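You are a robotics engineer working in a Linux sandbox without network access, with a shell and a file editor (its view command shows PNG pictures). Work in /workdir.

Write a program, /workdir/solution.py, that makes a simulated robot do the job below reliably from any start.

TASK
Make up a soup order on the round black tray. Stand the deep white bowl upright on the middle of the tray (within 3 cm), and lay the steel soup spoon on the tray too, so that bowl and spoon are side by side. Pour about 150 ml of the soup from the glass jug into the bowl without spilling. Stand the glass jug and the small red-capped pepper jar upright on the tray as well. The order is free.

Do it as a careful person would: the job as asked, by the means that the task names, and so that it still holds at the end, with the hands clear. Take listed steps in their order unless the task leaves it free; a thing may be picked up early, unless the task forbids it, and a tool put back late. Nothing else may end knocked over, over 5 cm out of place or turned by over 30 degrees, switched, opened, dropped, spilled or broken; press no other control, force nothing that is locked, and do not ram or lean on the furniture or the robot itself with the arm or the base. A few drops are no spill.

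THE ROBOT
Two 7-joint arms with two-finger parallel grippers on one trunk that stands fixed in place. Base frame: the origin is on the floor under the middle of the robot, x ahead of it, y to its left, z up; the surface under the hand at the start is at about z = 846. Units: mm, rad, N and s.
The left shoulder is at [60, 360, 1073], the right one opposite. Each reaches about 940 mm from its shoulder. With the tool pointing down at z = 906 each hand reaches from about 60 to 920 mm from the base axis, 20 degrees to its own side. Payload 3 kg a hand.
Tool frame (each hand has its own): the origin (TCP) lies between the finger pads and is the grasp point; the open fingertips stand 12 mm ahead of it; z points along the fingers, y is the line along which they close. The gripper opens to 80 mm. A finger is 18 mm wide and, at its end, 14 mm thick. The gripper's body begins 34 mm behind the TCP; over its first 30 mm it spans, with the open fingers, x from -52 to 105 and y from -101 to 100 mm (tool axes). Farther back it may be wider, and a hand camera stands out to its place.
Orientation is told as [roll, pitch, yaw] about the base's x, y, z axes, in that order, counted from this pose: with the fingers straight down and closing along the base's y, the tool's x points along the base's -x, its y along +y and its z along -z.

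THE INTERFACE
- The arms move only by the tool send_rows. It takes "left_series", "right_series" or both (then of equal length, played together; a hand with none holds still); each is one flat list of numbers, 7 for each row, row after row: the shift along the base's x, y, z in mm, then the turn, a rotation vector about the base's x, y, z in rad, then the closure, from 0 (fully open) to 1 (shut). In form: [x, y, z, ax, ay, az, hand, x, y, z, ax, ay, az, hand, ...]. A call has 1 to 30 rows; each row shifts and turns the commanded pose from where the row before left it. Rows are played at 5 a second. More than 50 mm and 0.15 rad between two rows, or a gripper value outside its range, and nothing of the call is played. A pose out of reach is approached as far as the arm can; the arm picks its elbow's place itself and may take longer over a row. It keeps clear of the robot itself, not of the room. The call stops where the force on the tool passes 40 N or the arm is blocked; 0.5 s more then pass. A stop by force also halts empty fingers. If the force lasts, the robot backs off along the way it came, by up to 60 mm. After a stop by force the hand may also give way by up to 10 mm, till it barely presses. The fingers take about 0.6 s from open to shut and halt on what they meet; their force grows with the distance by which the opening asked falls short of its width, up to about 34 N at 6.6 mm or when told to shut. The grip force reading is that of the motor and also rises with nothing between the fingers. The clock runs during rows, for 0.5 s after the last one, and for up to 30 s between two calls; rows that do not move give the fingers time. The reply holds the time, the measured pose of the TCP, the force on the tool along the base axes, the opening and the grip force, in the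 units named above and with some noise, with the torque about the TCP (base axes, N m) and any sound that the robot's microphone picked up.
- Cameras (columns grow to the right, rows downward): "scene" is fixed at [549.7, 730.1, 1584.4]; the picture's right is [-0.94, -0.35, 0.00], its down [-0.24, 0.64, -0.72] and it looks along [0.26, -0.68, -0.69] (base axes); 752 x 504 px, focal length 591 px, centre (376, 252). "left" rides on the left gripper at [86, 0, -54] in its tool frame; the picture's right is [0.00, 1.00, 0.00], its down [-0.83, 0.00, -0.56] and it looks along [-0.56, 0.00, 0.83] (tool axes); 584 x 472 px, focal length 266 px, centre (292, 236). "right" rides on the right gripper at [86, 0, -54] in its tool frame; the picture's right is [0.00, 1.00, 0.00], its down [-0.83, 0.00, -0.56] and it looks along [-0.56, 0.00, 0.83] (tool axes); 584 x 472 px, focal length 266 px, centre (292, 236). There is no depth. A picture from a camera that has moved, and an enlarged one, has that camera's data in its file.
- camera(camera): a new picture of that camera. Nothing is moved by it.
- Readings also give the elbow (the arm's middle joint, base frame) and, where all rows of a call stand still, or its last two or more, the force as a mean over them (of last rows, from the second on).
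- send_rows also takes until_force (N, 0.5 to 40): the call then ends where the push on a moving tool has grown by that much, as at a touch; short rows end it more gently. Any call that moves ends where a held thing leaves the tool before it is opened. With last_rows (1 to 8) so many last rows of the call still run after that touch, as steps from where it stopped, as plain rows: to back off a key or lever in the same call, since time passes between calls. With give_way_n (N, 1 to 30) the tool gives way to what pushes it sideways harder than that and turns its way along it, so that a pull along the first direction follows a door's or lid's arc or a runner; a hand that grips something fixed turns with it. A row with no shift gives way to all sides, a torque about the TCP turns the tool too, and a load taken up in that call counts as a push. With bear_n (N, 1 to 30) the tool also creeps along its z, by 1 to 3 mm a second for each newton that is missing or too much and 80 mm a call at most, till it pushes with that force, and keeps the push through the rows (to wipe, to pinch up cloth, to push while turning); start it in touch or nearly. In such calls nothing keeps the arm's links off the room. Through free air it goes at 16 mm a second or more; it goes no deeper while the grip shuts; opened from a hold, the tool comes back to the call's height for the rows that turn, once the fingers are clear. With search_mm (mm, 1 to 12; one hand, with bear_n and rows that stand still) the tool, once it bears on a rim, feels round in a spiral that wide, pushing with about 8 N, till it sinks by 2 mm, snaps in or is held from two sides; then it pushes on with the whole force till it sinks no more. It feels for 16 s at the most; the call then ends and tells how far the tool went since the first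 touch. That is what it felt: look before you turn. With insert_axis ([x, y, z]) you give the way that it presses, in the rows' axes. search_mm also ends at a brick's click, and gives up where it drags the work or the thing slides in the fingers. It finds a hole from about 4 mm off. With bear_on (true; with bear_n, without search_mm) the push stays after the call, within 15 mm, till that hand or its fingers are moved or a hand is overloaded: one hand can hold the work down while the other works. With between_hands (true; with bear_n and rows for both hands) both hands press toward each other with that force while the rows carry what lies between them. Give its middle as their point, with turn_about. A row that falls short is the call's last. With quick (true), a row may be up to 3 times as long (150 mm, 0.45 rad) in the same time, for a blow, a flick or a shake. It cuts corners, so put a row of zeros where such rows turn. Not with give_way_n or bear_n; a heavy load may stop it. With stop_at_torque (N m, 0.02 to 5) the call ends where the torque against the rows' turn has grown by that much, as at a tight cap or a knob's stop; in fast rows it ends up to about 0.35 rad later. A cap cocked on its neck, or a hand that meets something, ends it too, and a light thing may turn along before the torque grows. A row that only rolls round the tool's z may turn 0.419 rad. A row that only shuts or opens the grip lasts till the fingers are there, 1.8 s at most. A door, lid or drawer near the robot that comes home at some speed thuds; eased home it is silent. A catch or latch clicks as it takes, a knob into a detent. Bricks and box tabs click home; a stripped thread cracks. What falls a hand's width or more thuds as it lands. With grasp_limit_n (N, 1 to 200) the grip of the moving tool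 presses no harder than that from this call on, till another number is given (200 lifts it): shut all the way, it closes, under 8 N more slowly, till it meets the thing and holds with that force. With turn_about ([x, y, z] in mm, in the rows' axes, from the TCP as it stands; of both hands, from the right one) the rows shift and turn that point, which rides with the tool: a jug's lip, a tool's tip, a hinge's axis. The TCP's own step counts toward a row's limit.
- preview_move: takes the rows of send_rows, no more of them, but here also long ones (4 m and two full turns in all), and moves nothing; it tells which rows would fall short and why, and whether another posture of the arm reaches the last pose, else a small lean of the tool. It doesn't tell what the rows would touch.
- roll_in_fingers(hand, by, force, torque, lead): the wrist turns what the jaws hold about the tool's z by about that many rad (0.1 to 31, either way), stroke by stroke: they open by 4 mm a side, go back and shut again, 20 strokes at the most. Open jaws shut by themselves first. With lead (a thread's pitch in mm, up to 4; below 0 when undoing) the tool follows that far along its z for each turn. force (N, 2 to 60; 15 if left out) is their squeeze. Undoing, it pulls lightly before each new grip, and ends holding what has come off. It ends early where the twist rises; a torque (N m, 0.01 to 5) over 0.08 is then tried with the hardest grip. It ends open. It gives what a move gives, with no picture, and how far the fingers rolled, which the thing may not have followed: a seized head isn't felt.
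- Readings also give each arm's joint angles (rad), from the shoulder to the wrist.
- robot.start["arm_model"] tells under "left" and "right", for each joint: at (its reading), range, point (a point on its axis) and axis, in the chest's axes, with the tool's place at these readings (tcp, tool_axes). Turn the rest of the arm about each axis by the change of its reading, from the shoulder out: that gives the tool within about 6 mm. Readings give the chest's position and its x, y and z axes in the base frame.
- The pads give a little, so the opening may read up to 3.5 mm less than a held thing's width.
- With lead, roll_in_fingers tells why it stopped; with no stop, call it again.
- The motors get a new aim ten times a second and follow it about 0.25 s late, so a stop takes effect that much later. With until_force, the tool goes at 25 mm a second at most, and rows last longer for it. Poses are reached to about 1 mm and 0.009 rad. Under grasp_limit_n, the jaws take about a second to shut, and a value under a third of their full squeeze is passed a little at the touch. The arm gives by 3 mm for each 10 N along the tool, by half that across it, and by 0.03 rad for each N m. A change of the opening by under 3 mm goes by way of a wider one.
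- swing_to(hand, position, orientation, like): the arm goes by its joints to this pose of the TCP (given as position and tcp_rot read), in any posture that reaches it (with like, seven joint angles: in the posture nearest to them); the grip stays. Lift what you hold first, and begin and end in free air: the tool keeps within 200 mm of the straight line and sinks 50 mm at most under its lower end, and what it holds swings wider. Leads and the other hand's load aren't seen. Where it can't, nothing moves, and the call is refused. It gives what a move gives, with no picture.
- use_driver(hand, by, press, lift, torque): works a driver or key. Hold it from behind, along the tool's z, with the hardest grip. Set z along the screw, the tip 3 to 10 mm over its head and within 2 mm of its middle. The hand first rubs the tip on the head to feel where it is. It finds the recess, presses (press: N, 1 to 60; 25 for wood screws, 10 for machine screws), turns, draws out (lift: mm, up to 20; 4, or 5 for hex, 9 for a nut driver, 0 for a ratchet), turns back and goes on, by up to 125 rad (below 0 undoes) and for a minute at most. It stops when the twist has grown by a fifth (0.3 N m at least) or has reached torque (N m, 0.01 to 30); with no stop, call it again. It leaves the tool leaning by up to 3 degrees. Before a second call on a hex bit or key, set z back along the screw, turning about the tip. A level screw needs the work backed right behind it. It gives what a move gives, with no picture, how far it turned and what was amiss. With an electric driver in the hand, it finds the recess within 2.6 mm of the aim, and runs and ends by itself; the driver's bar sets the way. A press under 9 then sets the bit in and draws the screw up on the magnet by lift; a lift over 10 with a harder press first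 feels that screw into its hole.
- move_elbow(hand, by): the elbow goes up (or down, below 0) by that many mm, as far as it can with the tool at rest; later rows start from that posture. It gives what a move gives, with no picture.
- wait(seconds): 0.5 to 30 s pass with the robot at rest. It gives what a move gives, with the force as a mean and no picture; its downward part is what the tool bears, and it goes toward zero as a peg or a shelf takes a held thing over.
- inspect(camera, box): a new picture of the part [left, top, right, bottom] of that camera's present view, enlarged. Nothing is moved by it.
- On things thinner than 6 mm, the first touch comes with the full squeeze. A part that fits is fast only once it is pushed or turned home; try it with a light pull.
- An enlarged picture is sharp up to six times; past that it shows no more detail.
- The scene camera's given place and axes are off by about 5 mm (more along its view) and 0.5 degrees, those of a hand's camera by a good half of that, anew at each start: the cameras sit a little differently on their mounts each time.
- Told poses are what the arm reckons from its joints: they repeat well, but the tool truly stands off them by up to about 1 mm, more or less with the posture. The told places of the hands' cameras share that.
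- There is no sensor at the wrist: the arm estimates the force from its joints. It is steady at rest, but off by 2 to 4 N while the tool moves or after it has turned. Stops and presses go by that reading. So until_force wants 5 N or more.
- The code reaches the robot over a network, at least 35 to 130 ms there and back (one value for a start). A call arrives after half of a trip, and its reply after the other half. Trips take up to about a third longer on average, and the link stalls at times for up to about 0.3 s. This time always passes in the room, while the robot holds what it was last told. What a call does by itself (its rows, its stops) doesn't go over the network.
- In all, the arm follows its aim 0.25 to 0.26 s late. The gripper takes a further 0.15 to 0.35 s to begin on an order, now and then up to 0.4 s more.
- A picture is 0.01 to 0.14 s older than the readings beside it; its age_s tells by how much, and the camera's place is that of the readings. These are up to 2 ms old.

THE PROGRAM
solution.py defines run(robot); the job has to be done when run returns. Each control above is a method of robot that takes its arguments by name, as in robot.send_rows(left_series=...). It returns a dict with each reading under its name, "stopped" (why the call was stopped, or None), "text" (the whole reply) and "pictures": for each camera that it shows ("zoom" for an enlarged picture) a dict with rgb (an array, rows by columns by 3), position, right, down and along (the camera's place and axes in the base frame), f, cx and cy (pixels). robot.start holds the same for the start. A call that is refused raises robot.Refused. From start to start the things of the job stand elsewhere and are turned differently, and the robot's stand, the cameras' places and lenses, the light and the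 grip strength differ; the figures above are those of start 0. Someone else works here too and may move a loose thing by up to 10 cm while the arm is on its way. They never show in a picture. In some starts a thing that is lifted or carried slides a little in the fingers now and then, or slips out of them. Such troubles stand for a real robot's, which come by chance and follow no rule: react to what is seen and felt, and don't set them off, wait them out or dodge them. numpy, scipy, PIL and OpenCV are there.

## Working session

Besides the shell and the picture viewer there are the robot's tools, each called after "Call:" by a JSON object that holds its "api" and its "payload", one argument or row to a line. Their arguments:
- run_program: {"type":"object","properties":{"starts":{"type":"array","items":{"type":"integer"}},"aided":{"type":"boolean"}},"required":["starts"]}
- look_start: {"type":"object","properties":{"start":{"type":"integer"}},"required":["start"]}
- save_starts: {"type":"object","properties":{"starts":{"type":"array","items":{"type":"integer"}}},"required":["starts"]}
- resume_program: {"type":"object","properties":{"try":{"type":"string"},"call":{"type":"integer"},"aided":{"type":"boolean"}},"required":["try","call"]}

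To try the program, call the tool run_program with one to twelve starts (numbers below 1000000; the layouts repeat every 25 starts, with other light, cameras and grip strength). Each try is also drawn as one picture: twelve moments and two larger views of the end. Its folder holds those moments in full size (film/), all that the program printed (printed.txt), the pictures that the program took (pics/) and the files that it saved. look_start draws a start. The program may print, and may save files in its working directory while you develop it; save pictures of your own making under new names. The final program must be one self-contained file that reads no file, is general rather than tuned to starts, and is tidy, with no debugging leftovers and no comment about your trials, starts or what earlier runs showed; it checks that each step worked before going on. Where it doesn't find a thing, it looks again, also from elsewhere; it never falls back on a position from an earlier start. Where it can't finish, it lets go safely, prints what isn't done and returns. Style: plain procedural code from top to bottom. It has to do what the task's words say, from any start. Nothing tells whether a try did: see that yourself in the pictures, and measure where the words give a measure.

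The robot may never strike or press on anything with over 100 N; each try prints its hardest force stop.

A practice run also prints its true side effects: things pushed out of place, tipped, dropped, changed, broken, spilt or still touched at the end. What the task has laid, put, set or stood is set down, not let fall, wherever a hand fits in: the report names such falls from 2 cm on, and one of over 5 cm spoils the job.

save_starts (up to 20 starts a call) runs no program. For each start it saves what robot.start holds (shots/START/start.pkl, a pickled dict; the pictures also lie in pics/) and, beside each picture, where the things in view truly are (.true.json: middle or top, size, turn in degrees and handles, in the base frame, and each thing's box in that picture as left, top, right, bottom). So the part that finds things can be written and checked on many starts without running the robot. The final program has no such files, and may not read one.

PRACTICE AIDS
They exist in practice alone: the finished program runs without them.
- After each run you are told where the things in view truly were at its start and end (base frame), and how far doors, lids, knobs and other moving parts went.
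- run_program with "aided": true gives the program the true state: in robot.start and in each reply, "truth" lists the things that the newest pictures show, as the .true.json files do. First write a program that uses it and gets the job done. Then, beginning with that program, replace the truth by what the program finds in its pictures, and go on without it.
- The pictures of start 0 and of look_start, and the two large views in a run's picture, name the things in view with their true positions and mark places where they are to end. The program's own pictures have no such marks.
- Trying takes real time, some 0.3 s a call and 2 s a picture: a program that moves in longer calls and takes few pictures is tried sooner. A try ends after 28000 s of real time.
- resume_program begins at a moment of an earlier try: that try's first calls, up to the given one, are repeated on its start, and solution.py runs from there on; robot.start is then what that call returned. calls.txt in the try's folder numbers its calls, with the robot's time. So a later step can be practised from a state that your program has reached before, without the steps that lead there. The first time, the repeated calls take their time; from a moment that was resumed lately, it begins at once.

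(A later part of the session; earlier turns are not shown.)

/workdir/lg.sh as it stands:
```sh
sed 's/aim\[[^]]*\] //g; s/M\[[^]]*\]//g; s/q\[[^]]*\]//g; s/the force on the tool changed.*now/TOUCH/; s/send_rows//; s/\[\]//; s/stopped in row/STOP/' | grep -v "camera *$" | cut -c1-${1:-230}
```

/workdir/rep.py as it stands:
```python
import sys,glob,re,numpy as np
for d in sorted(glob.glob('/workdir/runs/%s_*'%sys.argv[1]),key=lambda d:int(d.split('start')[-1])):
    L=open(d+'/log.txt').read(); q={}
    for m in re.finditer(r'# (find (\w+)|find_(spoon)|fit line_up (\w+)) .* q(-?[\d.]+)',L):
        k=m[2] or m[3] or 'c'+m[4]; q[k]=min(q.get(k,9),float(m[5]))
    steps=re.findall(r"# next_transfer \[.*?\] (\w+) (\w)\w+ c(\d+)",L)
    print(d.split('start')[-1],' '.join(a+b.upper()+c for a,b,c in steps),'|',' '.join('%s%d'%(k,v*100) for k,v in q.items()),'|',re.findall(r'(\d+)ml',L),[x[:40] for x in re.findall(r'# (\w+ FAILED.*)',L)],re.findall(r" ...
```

Call:
{"api": "run_program", "payload": {
  "starts": [76,77,78,79,80,81,82,83,84,85,86,87],
  "aided": false
}}

```text
start 76: the program ran to its end; ended at 325 s after 149 calls; force stops 0; side effects: none; picture: runs/015_start76/film.png
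truly, at the start (base frame, mm): deep bowl middle [855.0, 4.0, 883.0], turned -90.0 degrees; round serving tray middle [670.0, -255.0, 859.0], turned -90.0 degrees; soup spoon middle [709.0, 85.0, 858.0], turned -91.0 degrees; small glass jug middle [625.0, 102.0, 924.0], turned -100.0 degrees; spice jar middle [877.0, 139.0, 917.0], turned -78.0 degrees; sandwich press switch middle [699.0, 290.0, 878.0], turned to -7.0 degrees (shut -7.0, open 7.0); sandwich press plate middle [813.0, 400.0, 943.0], turned to -0.0 degrees (shut 0.0, open 100.0); stove kettle middle [965.0, 15.0, 1490.0], turned 10.0 degrees; sandwich press middle [836.0, 400.0, 884.0], turned -90.0 degrees
truly, at the end (base frame, mm): deep bowl middle [678.0, -261.0, 891.0], turned -67.0 degrees; round serving tray middle [670.0, -255.0, 859.0], turned -90.0 degrees; soup spoon middle [674.0, -376.0, 866.0], turned -1.0 degrees; small glass jug middle [571.0, -180.0, 932.0], turned 49.0 degrees; spice jar middle [702.0, -130.0, 925.0], turned -93.0 degrees; toaster browning dial middle [672.0, 770.0, 888.0], turned to 100.0 degrees (shut 0.0, open 250.0)
truly, parts that move: sandwich press switch turns from -7 (shut) to 7 (open) degrees: -7 at the start, -7 to -7 on the way, -7 at the end; sandwich press plate turns from 0 (shut) to 100 (open) degrees: -0 at the start, -0 to -0 on the way, -0 at the end; toaster browning dial turns from 0 (shut) to 250 (open) degrees: 100 at the start, 100 to 100 on the way, 100 at the end; fridge counter cutlery drawer slides from 0 (shut) to 344 (open) mm: 0 at the start, 0 to 0 on the way, 0 at the end; fridge counter defrost button slides from 0 (shut) to 4 (open) mm: -0 at the start, -0 to -0 on the way, -0 at the end; fridge counter power button slides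 from 0 (shut) to 4 (open) mm: -0 at the start, -0 to -0 on the way, -0 at the end
Poured: 147 ml.
The order is made up.

start 77: the program ran to its end; ended at 308 s after 146 calls; force stops 0; side effects: none; picture: runs/015_start77/film.png
truly, at the start (base frame, mm): deep bowl middle [855.0, -46.0, 883.0], turned -90.0 degrees; round serving tray middle [670.0, -305.0, 859.0], turned -90.0 degrees; soup spoon middle [601.0, 44.0, 858.0], turned -73.0 degrees; small glass jug middle [598.0, 239.0, 924.0], turned -55.0 degrees; spice jar middle [719.0, 32.0, 917.0], turned 97.0 degrees; sandwich press switch middle [699.0, 240.0, 878.0], turned to -7.0 degrees (shut -7.0, open 7.0); sandwich press plate middle [813.0, 350.0, 943.0], turned to -0.0 degrees (shut 0.0, open 100.0); sandwich press middle [836.0, 350.0, 884.0], turned -90.0 degrees; oblong plate middle [972.0, -299.0, 1053.0], turned -89.0 degrees; oblong plate middle [973.0, -297.0, 1042.0], turned -89.0 degrees; oblong plate middle [973.0, -300.0, 1032.0], turned -89.0 degrees; oblong plate middle [973.0, -297.0, 1021.0], turned -91.0 degrees; oblong plate middle [970.0, -298.0, 1010.0], turned -91.0 degrees; oblong plate middle [974.0, -297.0, 1000.0], turned -91.0 degrees
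truly, at the end (base frame, mm): deep bowl middle [682.0, -309.0, 891.0], turned -88.0 degrees; round serving tray middle [670.0, -305.0, 859.0], turned -90.0 degrees; soup spoon middle [668.0, -426.0, 866.0], turned -180.0 degrees; small glass jug middle [569.0, -228.0, 932.0], turned 43.0 degrees; spice jar middle [700.0, -177.0, 925.0], turned 97.0 degrees
truly, parts that move: sandwich press switch turns from -7 (shut) to 7 (open) degrees: -7 at the start, -7 to -7 on the way, -7 at the end; sandwich press plate turns from 0 (shut) to 100 (open) degrees: -0 at the start, -0 to -0 on the way, -0 at the end; fridge counter cutlery drawer slides from 0 (shut) to 344 (open) mm: 0 at the start, 0 to 0 on the way, 0 at the end; fridge counter right door turns from 0 (shut) to 105 (open) degrees: 0 at the start, 0 to 0 on the way, 0 at the end; fridge counter defrost button slides from 0 (shut) to 4 (open) mm: -0 at the start, -0 to -0 on the way, -0 at the end; fridge counter power button slides from 0 (shut) to 4 (open) mm: -0 at the start, -0 to -0 on the way, -0 at the end; toaster browning dial turns from 0 (shut) to 250 (open) degrees: 100 at the start, 100 to 100 on the way, 100 at the end
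Poured: 139 ml.
The order is made up.

start 78: the program ran to its end; ended at 373 s after 179 calls; force stops 0; side effects: none; picture: runs/015_start78/film.png
truly, at the start (base frame, mm): deep bowl middle [855.0, 54.0, 883.0], turned -90.0 degrees; round serving tray middle [670.0, -205.0, 859.0], turned -90.0 degrees; soup spoon middle [621.0, 67.0, 858.0], turned 177.0 degrees; small glass jug middle [589.0, 301.0, 924.0], turned -87.0 degrees; spice jar middle [820.0, 224.0, 917.0], turned 79.0 degrees; sandwich press switch middle [699.0, 340.0, 878.0], turned to -7.0 degrees (shut -7.0, open 7.0); side plate middle [971.0, 351.0, 1388.0], turned -90.0 degrees; side plate middle [969.0, 349.0, 1397.0], turned -90.0 degrees; sandwich press plate middle [813.0, 450.0, 943.0], turned to -0.0 degrees (shut 0.0, open 100.0); side plate middle [970.0, 349.0, 1406.0], turned -90.0 degrees; side plate middle [969.0, 350.0, 1415.0], turned -91.0 degrees; side plate middle [970.0, 351.0, 1424.0], turned -90.0 degrees; side plate middle [969.0, 349.0, 1433.0], turned -90.0 degrees; side plate middle [969.0, 351.0, 1442.0], turned -90.0 degrees; oblong plate middle [972.0, -199.0, 1053.0], turned -89.0 degrees; oblong plate middle [973.0, -197.0, 1042.0], turned -89.0 degrees
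truly, at the end (base frame, mm): deep bowl middle [677.0, -214.0, 891.0], turned -85.0 degrees; round serving tray middle [670.0, -205.0, 859.0], turned -90.0 degrees; soup spoon middle [669.0, -327.0, 866.0], turned 180.0 degrees; small glass jug middle [565.0, -131.0, 932.0], turned 37.0 degrees; spice jar middle [696.0, -79.0, 925.0], turned 63.0 degrees; sandwich press switch middle [699.0, 340.0, 878.0], turned to -7.0 degrees (shut -7.0, open 7.0)
truly, parts that move: sandwich press switch turns from -7 (shut) to 7 (open) degrees: -7 at the start, -7 to -7 on the way, -7 at the end; sandwich press plate turns from 0 (shut) to 100 (open) degrees: -0 at the start, -0 to -0 on the way, -0 at the end; fridge counter cutlery drawer slides from 0 (shut) to 344 (open) mm: 0 at the start, 0 to 0 on the way, 0 at the end; fridge counter right door turns from 0 (shut) to 105 (open) degrees: 0 at the start, 0 to 0 on the way, 0 at the end; fridge counter defrost button slides from 0 (shut) to 4 (open) mm: -0 at the start, -0 to -0 on the way, -0 at the end; fridge counter power button slides from 0 (shut) to 4 (open) mm: -0 at the start, -0 to -0 on the way, -0 at the end; dishwasher power button slides from 0 (shut) to 4 (open) mm: -0 at the start, -0 to -0 on the way, -0 at the end
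The spoon is not where it was.
Poured: 138 ml.
The order is made up.

start 79: the program crashed; ended at 463 s after 239 calls; force stops 0; side effects: black tray was pushed out of place; orange cloth was pushed out of place; picture: runs/015_start79/film.png
truly, at the start (base frame, mm): deep bowl middle [855.0, 4.0, 883.0], turned -90.0 degrees; round serving tray middle [670.0, -255.0, 859.0], turned -90.0 degrees; soup spoon middle [647.0, 16.0, 858.0], turned 27.0 degrees; small glass jug middle [592.0, 158.0, 924.0], turned 100.0 degrees; spice jar middle [827.0, 185.0, 917.0], turned 42.0 degrees; sandwich press switch middle [699.0, 290.0, 878.0], turned to -7.0 degrees (shut -7.0, open 7.0)
truly, at the end (base frame, mm): deep bowl middle [855.0, 4.0, 883.0], turned -90.0 degrees; round serving tray middle [681.0, -656.0, 860.0], turned -96.0 degrees; soup spoon middle [668.0, -432.0, 856.0], turned 1.0 degrees; small glass jug middle [582.0, -562.0, 929.0], turned 23.0 degrees; spice jar middle [827.0, 185.0, 917.0], turned 42.0 degrees
truly, parts that move: sandwich press switch turns from -7 (shut) to 7 (open) degrees: -7 at the start, -7 to -7 on the way, -7 at the end; sandwich press plate turns from 0 (shut) to 100 (open) degrees: -0 at the start, -0 to -0 on the way, -0 at the end; fridge counter cutlery drawer slides from 0 (shut) to 344 (open) mm: 0 at the start, 0 to 0 on the way, 0 at the end; toaster browning dial turns from 0 (shut) to 250 (open) degrees: 100 at the start, 100 to 100 on the way, 100 at the end; fridge counter defrost button slides from 0 (shut) to 4 (open) mm: -0 at the start, -0 to -0 on the way, -0 at the end; fridge counter power button slides from 0 (shut) to 4 (open) mm: -0 at the start, -0 to -0 on the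 way, -0 at the end; dishwasher power button slides from 0 (shut) to 4 (open) mm: -0 at the start, -0 to -0 on the way, -0 at the end; dishwasher start button slides from 0 (shut) to 4 (open) mm: -0 at the start, -0 to -0 on the way, -0 at the end
The spoon did not arrive.
The grip on the spoon failed.
The grip on the spoon failed.
The grip on the spoon failed.
The grip on the spoon failed.
The grip on the spoon failed.
The grip on the spoon failed.
The grip on the spoon failed.
The grip on the spoon failed.
Traceback (most recent call last):
  File "solution.py", line 1060, in run
    make_up_order(bot, world)
    ~~~~~~~~~~~~~^^^^^^^^^^^^
  File "solution.py", line 1024, in make_up_order
    plan = next_transfer(bot, world, wanted)
  File "solution.py", line 1105, in outer
    r = inner(*a, **k); s = show(r, *a, **k)
  File "solution.py", line 746, in next_transfer
    goals = counter_goals(world, name, plan and sweep_of(plan))
  File "solution.py", line 724, in counter_goals
    central = length(place[:2] - [620, 0]) / (40 if plan else 8)
                                                    ^^^^
NameError: name 'plan' is not defined. Did you mean: 'place'?

start 80: the program ran to its end; ended at 313 s after 144 calls; force stops 0; side effects: none; picture: runs/015_start80/film.png
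truly, at the start (base frame, mm): deep bowl middle [938.0, 70.0, 883.0], turned 166.0 degrees; round serving tray middle [670.0, -255.0, 859.0], turned -90.0 degrees; soup spoon middle [698.0, 21.0, 858.0], turned 9.0 degrees; small glass jug middle [614.0, 284.0, 924.0], turned -77.0 degrees; spice jar middle [752.0, 173.0, 917.0], turned -131.0 degrees; sandwich press switch middle [699.0, 290.0, 878.0], turned to -7.0 degrees (shut -7.0, open 7.0); oblong plate middle [971.0, -250.0, 1053.0], turned -89.0 degrees; oblong plate middle [973.0, -247.0, 1042.0], turned -89.0 degrees; oblong plate middle [973.0, -250.0, 1032.0], turned -89.0 degrees; oblong plate middle [973.0, -247.0, 1021.0], turned -91.0 degrees; oblong plate middle [970.0, -249.0, 1010.0], turned -91.0 degrees; oblong plate middle [974.0, -247.0, 1000.0], turned -91.0 degrees; oblong plate middle [973.0, -248.0, 989.0], turned -91.0 degrees; oblong plate middle [973.0, -248.0, 979.0], turned -91.0 degrees; oblong plate middle [973.0, -249.0, 968.0], turned -90.0 degrees; oblong plate middle [973.0, -248.0, 958.0], turned -90.0 degrees
truly, at the end (base frame, mm): deep bowl middle [676.0, -260.0, 891.0], turned 143.0 degrees; round serving tray middle [670.0, -255.0, 859.0], turned -90.0 degrees; soup spoon middle [675.0, -378.0, 866.0], turned 0.0 degrees; small glass jug middle [568.0, -178.0, 932.0], turned 50.0 degrees; spice jar middle [695.0, -131.0, 925.0], turned -131.0 degrees
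truly, parts that move: sandwich press switch turns from -7 (shut) to 7 (open) degrees: -7 at the start, -7 to -7 on the way, -7 at the end; sandwich press plate turns from 0 (shut) to 100 (open) degrees: -0 at the start, -0 to -0 on the way, -0 at the end; fridge counter cutlery drawer slides from 0 (shut) to 344 (open) mm: 0 at the start, 0 to 0 on the way, 0 at the end; fridge counter defrost button slides from 0 (shut) to 4 (open) mm: -0 at the start, -0 to -0 on the way, -0 at the end; fridge counter power button slides from 0 (shut) to 4 (open) mm: -0 at the start, -0 to -0 on the way, -0 at the end; toaster browning dial turns from 0 (shut) to 250 (open) degrees: 100 at the start, 100 to 100 on the way, 100 at the end
Poured: 145 ml.
The order is made up.

start 81: the program ran to its end; ended at 304 s after 145 calls; force stops 0; side effects: none; picture: runs/015_start81/film.png
truly, at the start (base frame, mm): deep bowl middle [855.0, 54.0, 883.0], turned -90.0 degrees; round serving tray middle [670.0, -205.0, 859.0], turned -90.0 degrees; soup spoon middle [641.0, 33.0, 858.0], turned -6.0 degrees; small glass jug middle [592.0, 437.0, 924.0], turned 128.0 degrees; spice jar middle [631.0, 124.0, 917.0], turned -97.0 degrees; oblong plate middle [972.0, -199.0, 1053.0], turned -89.0 degrees; sandwich press switch middle [699.0, 340.0, 878.0], turned to -7.0 degrees (shut -7.0, open 7.0); oblong plate middle [973.0, -197.0, 1042.0], turned -89.0 degrees; oblong plate middle [973.0, -200.0, 1032.0], turned -89.0 degrees; oblong plate middle [973.0, -197.0, 1021.0], turned -91.0 degrees; oblong plate middle [970.0, -198.0, 1010.0], turned -91.0 degrees; oblong plate middle [974.0, -197.0, 1000.0], turned -91.0 degrees; oblong plate middle [973.0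, -198.0, 989.0], turned -91.0 degrees; oblong plate middle [973.0, -198.0, 979.0], turned -91.0 degrees; oblong plate middle [973.0, -199.0, 968.0], turned -90.0 degrees; oblong plate middle [973.0, -198.0, 958.0], turned -90.0 degrees
truly, at the end (base frame, mm): deep bowl middle [681.0, -211.0, 891.0], turned -112.0 degrees; round serving tray middle [670.0, -205.0, 859.0], turned -90.0 degrees; soup spoon middle [677.0, -326.0, 866.0], turned -4.0 degrees; small glass jug middle [570.0, -126.0, 932.0], turned 54.0 degrees; spice jar middle [700.0, -80.0, 925.0], turned -97.0 degrees; sandwich press switch middle [699.0, 340.0, 878.0], turned to -7.0 degrees (shut -7.0, open 7.0)
truly, parts that move: sandwich press switch turns from -7 (shut) to 7 (open) degrees: -7 at the start, -7 to -7 on the way, -7 at the end; sandwich press plate turns from 0 (shut) to 100 (open) degrees: -0 at the start, -0 to -0 on the way, -0 at the end; toaster browning dial turns from 0 (shut) to 250 (open) degrees: 100 at the start, 100 to 100 on the way, 100 at the end; fridge counter cutlery drawer slides from 0 (shut) to 344 (open) mm: 0 at the start, 0 to 0 on the way, 0 at the end; fridge counter defrost button slides from 0 (shut) to 4 (open) mm: -0 at the start, -0 to -0 on the way, -0 at the end; fridge counter power button slides from 0 (shut) to 4 (open) mm: -0 at the start, -0 to -0 on the way, -0 at the end
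Poured: 145 ml.
The order is made up.

start 82: the program ran to its end; ended at 317 s after 144 calls; force stops 0; side effects: none; picture: runs/015_start82/film.png
truly, at the start (base frame, mm): deep bowl middle [855.0, 4.0, 883.0], turned -90.0 degrees; round serving tray middle [670.0, -255.0, 859.0], turned -90.0 degrees; soup spoon middle [623.0, 55.0, 858.0], turned 70.0 degrees; small glass jug middle [631.0, 234.0, 924.0], turned -63.0 degrees; spice jar middle [779.0, 150.0, 917.0], turned 176.0 degrees; oblong plate middle [971.0, -250.0, 1053.0], turned -89.0 degrees
truly, at the end (base frame, mm): deep bowl middle [680.0, -262.0, 891.0], turned -71.0 degrees; round serving tray middle [670.0, -255.0, 859.0], turned -90.0 degrees; soup spoon middle [680.0, -377.0, 866.0], turned 0.0 degrees; small glass jug middle [568.0, -178.0, 932.0], turned 50.0 degrees; spice jar middle [699.0, -131.0, 925.0], turned 176.0 degrees
truly, parts that move: sandwich press plate turns from 0 (shut) to 100 (open) degrees: -0 at the start, -0 to -0 on the way, -0 at the end; sandwich press switch turns from -7 (shut) to 7 (open) degrees: -7 at the start, -7 to -7 on the way, -7 at the end; fridge counter cutlery drawer slides from 0 (shut) to 344 (open) mm: 0 at the start, 0 to 0 on the way, 0 at the end; fridge counter right door turns from 0 (shut) to 105 (open) degrees: 0 at the start, 0 to 0 on the way, 0 at the end; fridge counter defrost button slides from 0 (shut) to 4 (open) mm: -0 at the start, -0 to -0 on the way, -0 at the end; fridge counter power button slides from 0 (shut) to 4 (open) mm: -0 at the start, -0 to -0 on the way, -0 at the end; toaster browning dial turns from 0 (shut) to 250 (open) degrees: 100 at the start, 100 to 100 on the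 way, 100 at the end
Poured: 144 ml.
The order is made up.

start 83: the program ran to its end; ended at 324 s after 148 calls; force stops 0; side effects: none; picture: runs/015_start83/film.png
truly, at the start (base frame, mm): deep bowl middle [922.0, 52.0, 883.0], turned -2.0 degrees; round serving tray middle [670.0, -255.0, 859.0], turned -90.0 degrees; soup spoon middle [687.0, 128.0, 858.0], turned -110.0 degrees; small glass jug middle [594.0, 327.0, 924.0], turned 107.0 degrees; spice jar middle [571.0, 118.0, 917.0], turned 82.0 degrees; sandwich press plate middle [813.0, 400.0, 943.0], turned to -0.0 degrees (shut 0.0, open 100.0); oblong plate middle [971.0, -250.0, 1053.0], turned -89.0 degrees; sandwich press middle [836.0, 400.0, 884.0], turned -90.0 degrees; oblong plate middle [973.0, -247.0, 1042.0], turned -89.0 degrees; oblong plate middle [973.0, -250.0, 1032.0], turned -89.0 degrees; oblong plate middle [973.0, -247.0, 1021.0], turned -91.0 degrees; oblong plate middle [970.0, -249.0, 1010.0], turned -91.0 degrees; oblong plate middle [974.0, -247.0, 1000.0], turned -91.0 degrees; oblong plate middle [973.0, -248.0, 989.0], turned -91.0 degrees; oblong plate middle [973.0, -248.0, 979.0], turned -91.0 degrees; oblong plate middle [973.0, -249.0, 968.0], turned -90.0 degrees
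truly, at the end (base frame, mm): deep bowl middle [678.0, -263.0, 891.0], turned 7.0 degrees; round serving tray middle [670.0, -255.0, 859.0], turned -90.0 degrees; soup spoon middle [668.0, -379.0, 866.0], turned 3.0 degrees; small glass jug middle [570.0, -181.0, 932.0], turned 50.0 degrees; spice jar middle [699.0, -130.0, 925.0], turned 82.0 degrees; toaster browning dial middle [672.0, 770.0, 888.0], turned to 100.0 degrees (shut 0.0, open 250.0)
truly, parts that move: sandwich press plate turns from 0 (shut) to 100 (open) degrees: -0 at the start, -0 to -0 on the way, -0 at the end; sandwich press switch turns from -7 (shut) to 7 (open) degrees: -7 at the start, -7 to -7 on the way, -7 at the end; toaster browning dial turns from 0 (shut) to 250 (open) degrees: 100 at the start, 100 to 100 on the way, 100 at the end; fridge counter cutlery drawer slides from 0 (shut) to 344 (open) mm: 0 at the start, 0 to 0 on the way, 0 at the end; fridge counter right door turns from 0 (shut) to 105 (open) degrees: 0 at the start, 0 to 0 on the way, 0 at the end; wall power strip switch turns from -12 (shut) to 12 (open) degrees: 12 at the start, 12 to 12 on the way, 12 at the end; fridge counter defrost button slides from 0 (shut) to 4 (open) mm: -0 at the start, -0 to -0 on the way, -0 at the end; fridge counter power button slides from 0 (shut) to 4 (open) mm: -0 at the start, -0 to -0 on the way, -0 at the end
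Poured: 140 ml.
The order is made up.

start 84: the program ran to its end; ended at 342 s after 157 calls; force stops 0; side effects: none; picture: runs/015_start84/film.png
truly, at the start (base frame, mm): deep bowl middle [855.0, 4.0, 883.0], turned -90.0 degrees; round serving tray middle [670.0, -255.0, 859.0], turned -90.0 degrees; soup spoon middle [597.0, 131.0, 858.0], turned -92.0 degrees; small glass jug middle [584.0, 392.0, 924.0], turned 106.0 degrees; spice jar middle [845.0, 181.0, 917.0], turned 42.0 degrees; sandwich press switch middle [699.0, 290.0, 878.0], turned to -7.0 degrees (shut -7.0, open 7.0); sandwich press plate middle [813.0, 400.0, 943.0], turned to -0.0 degrees (shut 0.0, open 100.0); sandwich press middle [836.0, 400.0, 884.0], turned -90.0 degrees
truly, at the end (base frame, mm): deep bowl middle [684.0, -257.0, 891.0], turned -97.0 degrees; round serving tray middle [670.0, -255.0, 859.0], turned -90.0 degrees; soup spoon middle [668.0, -378.0, 866.0], turned 0.0 degrees; small glass jug middle [568.0, -179.0, 932.0], turned 48.0 degrees; spice jar middle [697.0, -129.0, 925.0], turned 12.0 degrees; toaster browning dial middle [672.0, 770.0, 888.0], turned to 100.0 degrees (shut 0.0, open 250.0)
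truly, parts that move: sandwich press switch turns from -7 (shut) to 7 (open) degrees: -7 at the start, -7 to -7 on the way, -7 at the end; sandwich press plate turns from 0 (shut) to 100 (open) degrees: -0 at the start, -0 to -0 on the way, -0 at the end; toaster browning dial turns from 0 (shut) to 250 (open) degrees: 100 at the start, 100 to 100 on the way, 100 at the end; toaster cancel button slides from 0 (shut) to 2 (open) mm: -0 at the start, -0 to -0 on the way, -0 at the end; fridge counter cutlery drawer slides from 0 (shut) to 344 (open) mm: 0 at the start, 0 to 0 on the way, 0 at the end; fridge counter right door turns from 0 (shut) to 105 (open) degrees: 0 at the start, 0 to 0 on the way, 0 at the end; fridge counter defrost button slides from 0 (shut) to 4 (open) mm: -0 at the start, -0 to -0 on the way, -0 at the end; fridge counter power button slides from 0 (shut) to 4 (open) mm: -0 at the start, -0 to -0 on the way, -0 at the end
The spoon is not where it was.
Poured: 151 ml.
The order is made up.

start 85: the program ran to its end; ended at 345 s after 163 calls; force stops 0; side effects: none; picture: runs/015_start85/film.png
truly, at the start (base frame, mm): deep bowl middle [862.0, 165.0, 883.0], turned -64.0 degrees; round serving tray middle [670.0, -205.0, 859.0], turned -90.0 degrees; soup spoon middle [650.0, 85.0, 858.0], turned -90.0 degrees; small glass jug middle [630.0, 239.0, 924.0], turned -90.0 degrees; spice jar middle [620.0, 340.0, 918.0], turned 97.0 degrees
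truly, at the end (base frame, mm): deep bowl middle [680.0, -213.0, 891.0], turned -68.0 degrees; round serving tray middle [670.0, -205.0, 859.0], turned -90.0 degrees; soup spoon middle [668.0, -328.0, 866.0], turned 0.0 degrees; small glass jug middle [570.0, -131.0, 932.0], turned 52.0 degrees; spice jar middle [700.0, -80.0, 925.0], turned 105.0 degrees
truly, parts that move: sandwich press plate turns from 0 (shut) to 100 (open) degrees: -0 at the start, -0 to -0 on the way, -0 at the end; sandwich press switch turns from -7 (shut) to 7 (open) degrees: -7 at the start, -7 to -7 on the way, -7 at the end; fridge counter cutlery drawer slides from 0 (shut) to 344 (open) mm: 0 at the start, 0 to 0 on the way, 0 at the end; fridge counter defrost button slides from 0 (shut) to 4 (open) mm: -0 at the start, -0 to -0 on the way, -0 at the end; fridge counter power button slides from 0 (shut) to 4 (open) mm: -0 at the start, -0 to -0 on the way, -0 at the end; dishwasher power button slides from 0 (shut) to 4 (open) mm: -0 at the start, -0 to -0 on the way, -0 at the end
The jar did not arrive.
Poured: 142 ml.
The order is made up.

start 86: the program ran to its end; ended at 310 s after 145 calls; force stops 0; side effects: none; picture: runs/015_start86/film.png
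truly, at the start (base frame, mm): deep bowl middle [855.0, 4.0, 883.0], turned -90.0 degrees; round serving tray middle [670.0, -255.0, 859.0], turned -90.0 degrees; soup spoon middle [650.0, 35.0, 858.0], turned -90.0 degrees; small glass jug middle [581.0, 234.0, 924.0], turned -84.0 degrees; spice jar middle [938.0, 169.0, 917.0], turned -139.0 degrees; oblong plate middle [972.0, -249.0, 1053.0], turned -89.0 degrees; oblong plate middle [973.0, -247.0, 1042.0], turned -89.0 degrees; oblong plate middle [973.0, -250.0, 1032.0], turned -89.0 degrees; oblong plate middle [973.0, -247.0, 1021.0], turned -91.0 degrees; oblong plate middle [970.0, -248.0, 1010.0], turned -91.0 degrees; oblong plate middle [974.0, -247.0, 1000.0], turned -91.0 degrees; oblong plate middle [973.0, -248.0, 989.0], turned -91.0 degrees; oblong plate middle [973.0, -248.0, 979.0], turned -91.0 degrees; oblong plate middle [973.0, -249.0, 968.0], turned -90.0 degrees; oblong plate middle [973.0, -248.0, 958.0], turned -90.0 degrees; oblong plate middle [973.0, -247.0, 947.0], turned -90.0 degrees
truly, at the end (base frame, mm): deep bowl middle [684.0, -259.0, 891.0], turned -83.0 degrees; round serving tray middle [670.0, -255.0, 859.0], turned -90.0 degrees; soup spoon middle [676.0, -377.0, 866.0], turned 0.0 degrees; small glass jug middle [573.0, -178.0, 932.0], turned 49.0 degrees; spice jar middle [699.0, -131.0, 925.0], turned 116.0 degrees
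truly, parts that move: sandwich press switch turns from -7 (shut) to 7 (open) degrees: -7 at the start, -7 to -7 on the way, -7 at the end; sandwich press plate turns from 0 (shut) to 100 (open) degrees: -0 at the start, -0 to -0 on the way, -0 at the end; fridge counter cutlery drawer slides from 0 (shut) to 344 (open) mm: 0 at the start, 0 to 0 on the way, 0 at the end; fridge counter defrost button slides from 0 (shut) to 4 (open) mm: -0 at the start, -0 to -0 on the way, -0 at the end; fridge counter power button slides from 0 (shut) to 4 (open) mm: -0 at the start, -0 to -0 on the way, -0 at the end; toaster browning dial turns from 0 (shut) to 250 (open) degrees: 100 at the start, 100 to 100 on the way, 100 at the end
Poured: 137 ml.
The order is made up.

start 87: the program ran to its end; ended at 311 s after 148 calls; force stops 0; side effects: none; picture: runs/015_start87/film.png
truly, at the start (base frame, mm): deep bowl middle [855.0, 4.0, 883.0], turned -90.0 degrees; round serving tray middle [670.0, -255.0, 859.0], turned -90.0 degrees; soup spoon middle [665.0, 60.0, 858.0], turned 35.0 degrees; small glass jug middle [601.0, 334.0, 924.0], turned -90.0 degrees; spice jar middle [573.0, 220.0, 917.0], turned -172.0 degrees; sandwich press switch middle [699.0, 290.0, 878.0], turned to -7.0 degrees (shut -7.0, open 7.0); sandwich press plate middle [813.0, 400.0, 943.0], turned to -0.0 degrees (shut 0.0, open 100.0); oblong plate middle [971.0, -250.0, 1053.0], turned -89.0 degrees; oblong plate middle [973.0, -247.0, 1042.0], turned -89.0 degrees
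truly, at the end (base frame, mm): deep bowl middle [680.0, -262.0, 891.0], turned -83.0 degrees; round serving tray middle [670.0, -255.0, 859.0], turned -90.0 degrees; soup spoon middle [677.0, -379.0, 866.0], turned 0.0 degrees; small glass jug middle [571.0, -179.0, 932.0], turned 48.0 degrees; spice jar middle [697.0, -130.0, 925.0], turned -171.0 degrees
truly, parts that move: sandwich press switch turns from -7 (shut) to 7 (open) degrees: -7 at the start, -7 to -7 on the way, -7 at the end; sandwich press plate turns from 0 (shut) to 100 (open) degrees: -0 at the start, -0 to -0 on the way, -0 at the end; toaster browning dial turns from 0 (shut) to 250 (open) degrees: 100 at the start, 100 to 100 on the way, 100 at the end; toaster lever slides from 0 (shut) to 76 (open) mm: -0 at the start, -0 to -0 on the way, -0 at the end; fridge counter cutlery drawer slides from 0 (shut) to 344 (open) mm: 0 at the start, 0 to 0 on the way, 0 at the end; fridge counter defrost button slides from 0 (shut) to 4 (open) mm: -0 at the start, -0 to -0 on the way, -0 at the end; fridge counter power button slides from 0 (shut) to 4 (open) mm: -0 at the start, -0 to -0 on the way, -0 at the end; wall power strip switch turns from -12 (shut) to 12 (open) degrees: 12 at the start, 12 to 12 on the way, 12 at the end
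Poured: 151 ml.
The order is made up.
```

```bash
cd /workdir; python rep.py 015; grep -v "# find \(bowl\|jar\|jug\)" runs/015_start79/log.txt | grep -v " l \[.* r \[" | sh lg.sh 170 | sed -n 14,70p
```

```text
76 jugL15 spoonR27 bowlR17 jarL11 | tray75 press44 bowl88 jar63 jug76 spoon41 cjug72 cspoon61 cbowl84 cjar79 | ['256', '109'] [] []
77 spoonR32 bowlR11 jugL32 jarR7 | tray84 press49 bowl79 jar88 jug70 spoon49 cspoon57 cbowl92 cjug75 cjar85 | ['261', '123'] [] []
78 spoonR12 spoonR17 bowlL7 jugL21 jarL11 | tray83 press40 bowl83 jar83 jug61 spoon34 cspoon5 cbowl89 cjug72 cjar64 | ['260', '126', '123'] [] []
79 spoonR29 spoonR27 spoonR28 spoonR28 spoonR31 jugR12 spoonR31 spoonR32 spoonR46 spoonR40 spoonR46 | tray53 press41 bowl84 jar30 jug57 spoon33 cspoon60 cjug65 | [] [] []
80 spoonR9 bowlL23 jugL27 jarL9 | tray82 press41 bowl77 jar82 jug57 spoon28 cspoon67 cbowl84 cjug70 cjar84 | ['259', '115'] [] []
81 spoonR46 bowlL12 jugL21 jarR6 | tray85 press47 bowl85 jar87 jug72 spoon32 cspoon39 cbowl79 cjug72 cjar88 | ['257', '112'] [] []
82 spoonR12 bowlR7 jugL20 jarL9 | tray82 press39 bowl82 jar85 jug56 spoon43 cspoon60 cbowl92 cjug65 cjar86 | ['257', '114'] [] []
83 spoonR58 bowlL10 jugL23 jarR7 | tray84 press41 bowl81 jar85 jug69 spoon46 cspoon53 cbowl86 cjug59 cjar88 | ['258', '118'] [] []
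84 spoonR14 spoonR13 bowlL7 jugL19 jarL15 | tray82 press39 bowl85 jar81 jug79 spoon52 cspoon22 cbowl88 cjug75 cjar65 | ['254', '103'] [] []
85 spoonR13 bowlL8 jugL20 jarL12 jarR9 | tray77 press43 bowl84 jar85 jug56 spoon43 cspoon55 cbowl85 cjug54 cjar56 | ['258', '116'] [] []
86 spoonR13 bowlL7 jugL18 jarL34 | tray82 press49 bowl86 jar70 jug65 spoon44 cspoon55 cbowl89 cjug70 cjar72 | ['263', '126'] [] []
87 spoonR11 bowlL6 jarR10 jugL25 | tray80 press45 bowl90 jar86 jug73 spoon37 cspoon67 cbowl89 cjar56 cjug62 | ['255', '105'] [] []
23.2  l [419.9, 519.1, 1160.0] w80.0 F[-1.6, -2.2, -0.5]     
# find_handle True [592.8 145.6 850.  100. ] 
# next_transfer ['spoon', 'bowl', 'jug', 'jar'] spoon right c29 [614.9   0.9 869.    8.    0.   27.1] [ 668.5 -377.4  858.     0. ]
27.9  r [618.2, -3.9, 919.9] w38.0 F[0.6, 1.1, 0.9]     
# fit line_up spoon [637.9  10.9 850.   26.9] d[-3.8 -3.8  0.  -0.2] q0.66 
29.2  r [616.2, -8.4, 910.1] w38.0 F[1.9, 1.8, 2.4]     
# fit line_up spoon [637.2  10.5 850.   27.2] d[-2.4 -1.5  0.   0.3] q0.65 
32.0  r [612.1, -0.8, 868.3] w38.0 F[0.7, -0.8, -1.3]     
33.4  r [612.1, -0.7, 868.4] w10.9 F[0.7, -0.6, -1.5]     
35.3  r [615.6, 0.5, 905.3] w11.1 F[-0.4, 0.3, -4.0]     
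38.2  r [617.6, -167.9, 904.3] w0.0 F[-0.4, -0.5, -2.1]   STOP 12 (right hand): the held thing left the tool; the commanded pose is now the measured one  
39.4  r [617.1, -166.3, 904.4] w38.0 F[-0.5, -1.1, -2.4]     
41.4  r [619.4, -174.5, 954.3] w38.0 F[0.3, -0.3, -3.5]     
44.8  r [419.3, -520.1, 1160.1] w38.0 F[0.2, -0.7, -3.5]     
# find tray [ 661.5 -309.6  850.     0. ] q0.85 
# find_spoon [ 644.7 -124.8  850.    32.2] q0.34 
# next_transfer ['spoon', 'bowl', 'jug', 'jar'] spoon right c27 [ 644.7 -124.8  865.     0.     0.    32.2] [ 661.5 -432.6  858.     0. ]
63.9  r [644.9, -123.5, 914.1] w38.0 F[-1.3, -1.7, -2.1]     
# fit line_up spoon [ 644.4 -125.5  850.    31.1] d[-0.2 -0.6  0.  -1.1] q0.69 
65.2  r [643.8, -126.5, 906.4] w38.0 F[1.3, -0.7, -1.5]     
# fit line_up spoon [ 644.6 -125.8  850.    31.1] d[ 0.  -0.5  0.   0. ] q0.60 
68.2  r [645.2, -125.2, 869.6] w38.0 F[0.0, 0.7, 0.1]   STOP 10 (right hand): TOUCH   
69.8  r [644.5, -126.2, 914.6] w38.0 F[-0.9, 0.0, -1.1]     
73.9  r [419.8, -519.8, 1160.6] w38.0 F[0.0, 1.1, -2.1]     
# find tray [ 664.  -309.4  850.     0. ] q0.80 
# find_spoon [ 644.4 -125.3  850.    31.4] q0.35 
# next_transfer ['spoon', 'bowl', 'jug', 'jar'] spoon right c28 [ 644.4 -125.3  865.     0.     0.   211.4] [ 664.  -432.4  858.     0. ]
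92.4  r [528.4, -328.3, 1041.3] w38.0 F[0.6, 0.8, 0.5]     
96.9  r [643.7, -127.5, 914.8] w38.0 F[2.0, 0.9, -0.3]     
# fit line_up spoon [ 648.  -123.4  850.    30.4] d[ 3.6  1.9  0.  -1. ] q0.80 
98.2  r [647.2, -123.5, 907.0] w38.0 F[1.4, 1.7, 0.9]     
# fit line_up spoon [ 647.9 -123.6  850.    30.4] d[1.2 0.6 0.  0. ] q0.75 
101.3  r [645.6, -124.2, 869.6] w38.1 F[-0.8, -0.9, 0.2]   STOP 10 (right hand): TOUCH   
102.8  r [646.9, -125.3, 915.1] w38.0 F[-0.1, 0.7, -1.9]     
106.8  r [535.8, -315.9, 1033.5] w38.0 F[-0.1, 0.3, -1.6]     
110.6  r [419.8, -520.4, 1160.7] w38.0 F[-3.1, -1.0, -0.8]     
# find tray [ 663.5 -310.1  850.     0. ] q0.82 
# find_spoon [ 644.6 -126.4  850.    33.2] q0.34 
# next_transfer ['spoon', 'bowl', 'jug', 'jar'] spoon right c28 [ 644.6 -126.4  866.2    0.    15.    33.2] [ 663.5 -433.1  858.     0. ]
129.5  r [654.0, -120.7, 915.3] w37.6 F[-2.9, -2.0, -1.8]     
# fit line_up spoon [ 641.5 -127.6  850.    31. ] d[-3.1 -1.2  0.  -2.2] q0.68 
131.6  r [651.5, -120.9, 906.5] w37.6 F[-2.2, -1.7, 0.9]     
# fit line_up spoon [ 641.6 -127.7  850.    31.1] d[-0.4 -0.4  0.   0.1] q0.70 
134.7  r [643.6, -126.3, 871.3] w37.4 F[-0.4, 0.5, -0.2]   STOP 10 (right hand): TOUCH   
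136.2  r [653.1, -121.2, 914.8] w37.6 F[-1.0, -0.5, -2.7]     
140.2  r [418.9, -521.0, 1160.4] w37.6 F[0.3, 0.3, -1.9]     
# find tray [ 662.2 -308.6  850.     0. ] q0.78 
# find_spoon [ 643.5 -123.7  850.    30.2] q0.34 
# next_transfer ['spoon', 'bowl', 'jug', 'jar'] spoon right c31 [ 643.5 -123.7  866.2    0.   -15.   210.2] [ 662.2 -431.6  858.     0. ]
158.3  r [534.7, -324.6, 1040.8] w37.6 F[1.6, 0.1, -1.4]     
162.3  r [654.3, -116.4, 913.6] w37.6 F[0.1, 2.1, -1.7]     
# fit line_up spoon [ 648.8 -122.8  850.    31.1] d[5.2 0.9 0.  0.9] q0.79 
164.3  r [653.9, -119.4, 906.7] w37.6 F[2.2, 3.0, -1.4]     
# fit line_up spoon [ 648.7 -123.3  850.    30.9] d[ 2.8  1.2  0.  -0.1] q0.73 
167.4  r [646.5, -123.7, 871.4] w37.6 F[0.1, -0.4, 2.0]   STOP 10 (right hand): TOUCH   
169.0  r [657.4, -117.8, 914.6] w37.6 F[-1.1, -1.8, -1.4]     
173.2  r [541.6, -313.5, 1033.4] w37.6 F[1.0, -1.1, -1.1]     
```

View /workdir/runs/015_start79/film.png

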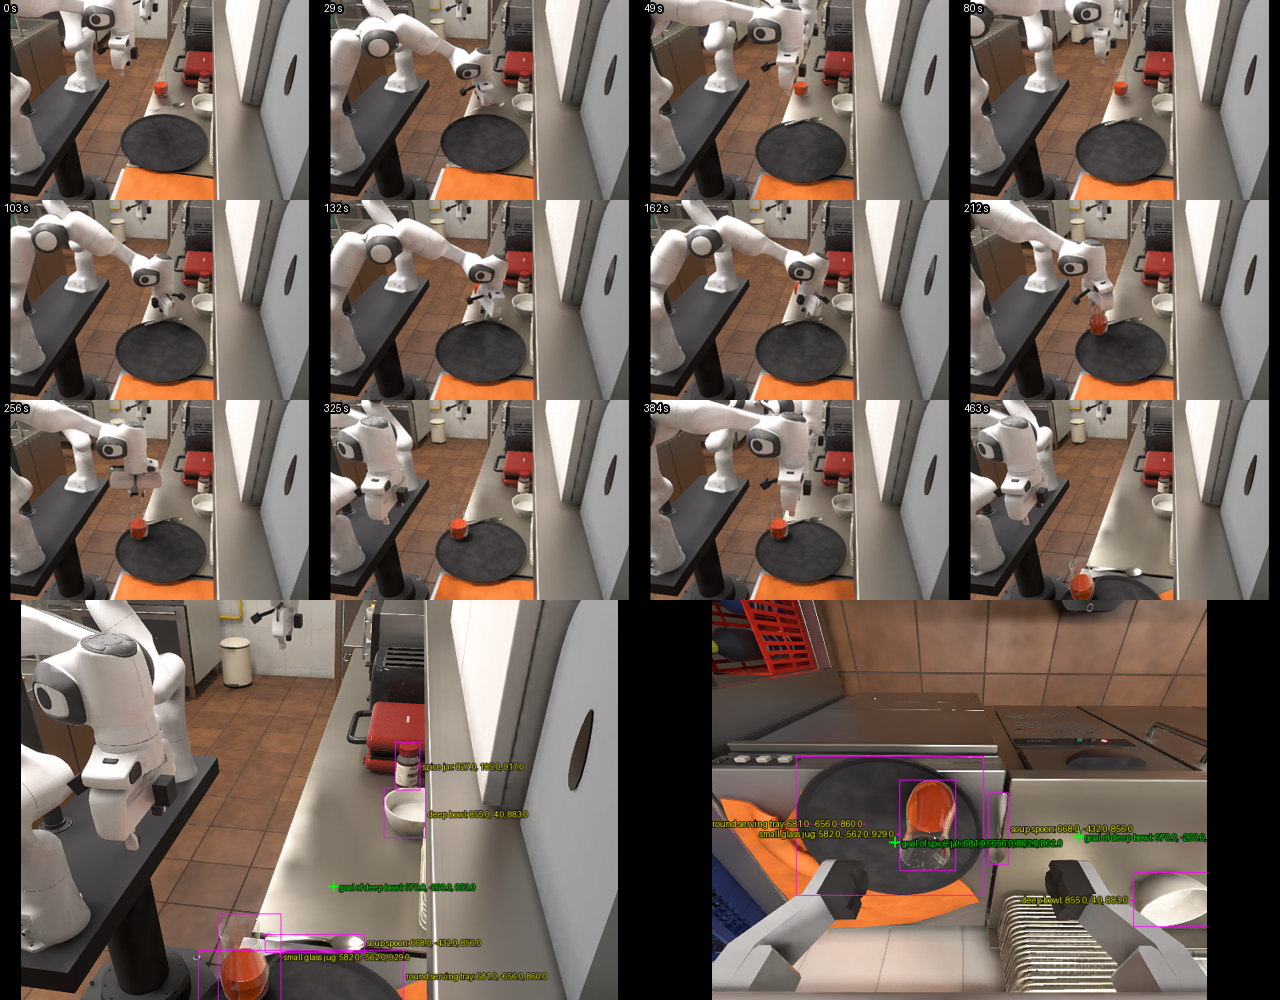

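```bash
cd /workdir && grep -v "# find \(bowl\|jar\|jug\)" runs/015_start79/log.txt | grep -v " l \[.* r \[" | sh lg.sh 170 | tail -32; grep -n "s send_rows" runs/015_start79/calls.txt | sed -n 7,14p | cut -c1-60
```

```text
367.2  r [633.7, -131.1, 906.8] w38.0 F[3.3, 2.4, -0.1]     
# fit line_up spoon [ 647.9 -123.1  850.    30.4] d[ 1.2  0.9  0.  -0.1] q0.79 
370.2  r [634.0, -132.5, 869.5] w38.0 F[-1.2, -0.9, 0.2]   STOP 10 (right hand): TOUCH   
372.6  r [633.2, -129.8, 914.6] w38.0 F[0.0, -1.6, -1.4]     
376.7  r [548.2, -264.4, 1112.8] w38.0 F[-0.9, -0.4, -1.1]     
380.5  r [419.5, -520.7, 1160.0] w38.0 F[-3.4, -1.1, -1.0]     
# find tray [ 661.  -309.1  850.     0. ] q0.78 
# find_spoon [ 643.8 -123.5  850.    30.4] q0.33 
# next_transfer ['spoon', 'bowl', 'jar'] spoon right c46 [ 643.8 -123.5  870.2   -8.    15.    30.4] [ 661.  -432.1  858.     0. ]
399.1  r [651.6, -111.3, 919.1] w38.0 F[-3.6, -3.1, -0.2]     
# fit line_up spoon [ 645.  -126.4  850.    31.9] d[ 1.2 -2.9  0.   1.4] q0.70 
400.5  r [651.0, -116.2, 910.4] w38.0 F[-3.0, -2.1, 0.7]     
# fit line_up spoon [ 644.9 -126.6  850.    31.6] d[ 0.  -0.2  0.  -0.3] q0.64 
403.2  r [644.7, -126.8, 870.8] w38.0 F[-0.6, 0.2, 0.2]     
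404.4  r [644.4, -126.6, 870.9] w15.2 F[-2.3, 1.1, 0.3]     
406.4  r [643.7, -109.3, 905.7] w13.1 F[-2.6, -1.7, -7.1]     
412.0  r [661.1, -432.7, 906.2] w8.1 F[-0.3, -1.2, -1.2]     
416.2  r [661.5, -431.8, 865.9] w8.1 F[-0.2, -0.2, 2.4]     
417.4  r [661.8, -433.4, 868.0] w37.1 F[-0.4, -2.8, 3.6]     
419.1  r [673.3, -423.1, 911.7] w38.1 F[-0.3, -0.1, -1.0]     
422.0  r [419.9, -519.9, 1160.1] w38.1 F[0.3, -0.1, -1.5]     
# find tray [ 677.7 -648.2  850.     0. ] q0.53 
# find_spoon [ 661.6 -429.6  850.   360.3] q0.52 
456.9  r [609.3, -682.8, 1099.9] w79.6 F[-1.5, 0.9, -0.2]     
456.9 inspect   
458.7  r [611.2, -563.3, 1100.3] w79.6 F[-1.5, -0.3, -0.7]     
458.7 inspect   
460.5  r [611.2, -440.8, 1100.0] w79.6 F[-1.1, -0.4, -0.6]     
460.5 inspect   
# fit find_handle jug [ 568.6 -566.8  858.     0. ] d[-1.9 -4.4  0.   0. ] q0.57 
463.1  r [419.2, -520.1, 1159.1] w79.6 F[0.8, -0.2, -1.8]     
# find_handle True [ 568.6 -566.8  858.    26. ] 
17:17 23.2 s send_rows
19:19 27.9 s send_rows
21:21 29.2 s send_rows
23:23 32.0 s send_rows
24:24 33.4 s send_rows
25:25 35.3 s send_rows
26:26 38.2 s send_rows
27:27 39.4 s send_rows
```

```bash
cd /workdir && for s in 78 84 85; do grep -h "# next_transfer\|# find tray\|left the tool" runs/015_start$s/log.txt | cut -c1-150 | head -$([ $s = 85 ] && echo 12 || echo 4) | tail -4; echo; done; for f in $(grep -l "not where" runs/01[23]_*/printed.txt | sed 's/printed/log/'); do echo $f; grep PLAN $f | head -3; done
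```

```text
# find tray [ 669.1 -206.3  850.     0. ] q0.89 
# find tray [ 668.8 -203.8  850.     0. ] q0.89 
# next_transfer ['spoon', 'bowl', 'jug', 'jar'] spoon right c12 [621.3  65.  865.    0.    0.   -5.2] [ 668.8 -326.8  858.   180. ]
# find tray [ 668.6 -204.   850.     0. ] q0.89 

# find tray [ 670.9 -254.1  850.     0. ] q0.82 
# find tray [ 670.4 -255.   850.     0. ] q0.88 
# next_transfer ['spoon', 'bowl', 'jug', 'jar'] spoon right c14 [594.7 132.6 865.    0.    0.   88.9] [ 670.4 -378.   858.     0. ]
# find tray [ 670.5 -254.6  850.     0. ] q0.87 

# next_transfer ['jar'] jar left c12 [619.8 338.3 974.    0.   20.   60. ] [697.6 -80.6 858.    0. ]
191.8 send_rows l [654.5, 139.8, 1005.4] aim[ 0. 20. 60.] w0.0 F[0.9, -0.9, -0.2] M[-0.04, -0.05, -0.02] q[-0.2  0.4  0.5  1.8  0.2  1.1  1.4] stopped
# find tray [ 670.9 -205.5  850.     0. ] q0.90 
# next_transfer ['jar'] jar right c9 [637.4 211.5 974.    0.  -20.   60. ] [697.5 -80.3 858.    0. ]

runs/012_start51/log.txt
PLAN jug left 14 [ 626.9  112.8  978.     0.     0.  -100. ] [ 561.4 -187.2  858.    49. ]
PLAN spoon right 32 [709.3 100.  869.   -8.    0.   89. ] [ 670. -378.  858.    0.]
PLAN bowl right 18 [819.5 -57.5 898.   20.    0.  -30. ] [ 675. -261.  858.    0.]
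runs/013_start62/log.txt
PLAN spoon right 13 [665.  60. 865.   0.   0.  36.] [ 670. -378.  858.    0.]
PLAN spoon right 13 [656.  52. 865.   0.   0.  37.] [ 670. -378.  858.    0.]
PLAN spoon right 40 [710.6  47.1 869.   -8.    0.   32. ] [ 670. -378.  858.    0.]
runs/013_start69/log.txt
PLAN spoon right 12 [669. 107. 865.   0.   0. -15.] [ 720. -328.  858.    0.]
PLAN spoon right 12 [696.  62. 865.   0.   0. -21.] [ 720. -328.  858.    0.]
PLAN bowl left 6 [858.8 143.2 898.  -20.    0.   45. ] [ 728. -211.  858.    0.]
runs/013_start72/log.txt
PLAN spoon right 13 [ 589. -153.  865.    0.    0.    3.] [ 620. -628.  858.    0.]
PLAN spoon right 12 [ 631. -203.  865.    0.    0.   -7.] [ 620. -628.  858.    0.]
PLAN bowl right 7 [ 770.5 -202.5  898.    20.     0.   -30. ] [ 628. -511.  858.    0.]
```

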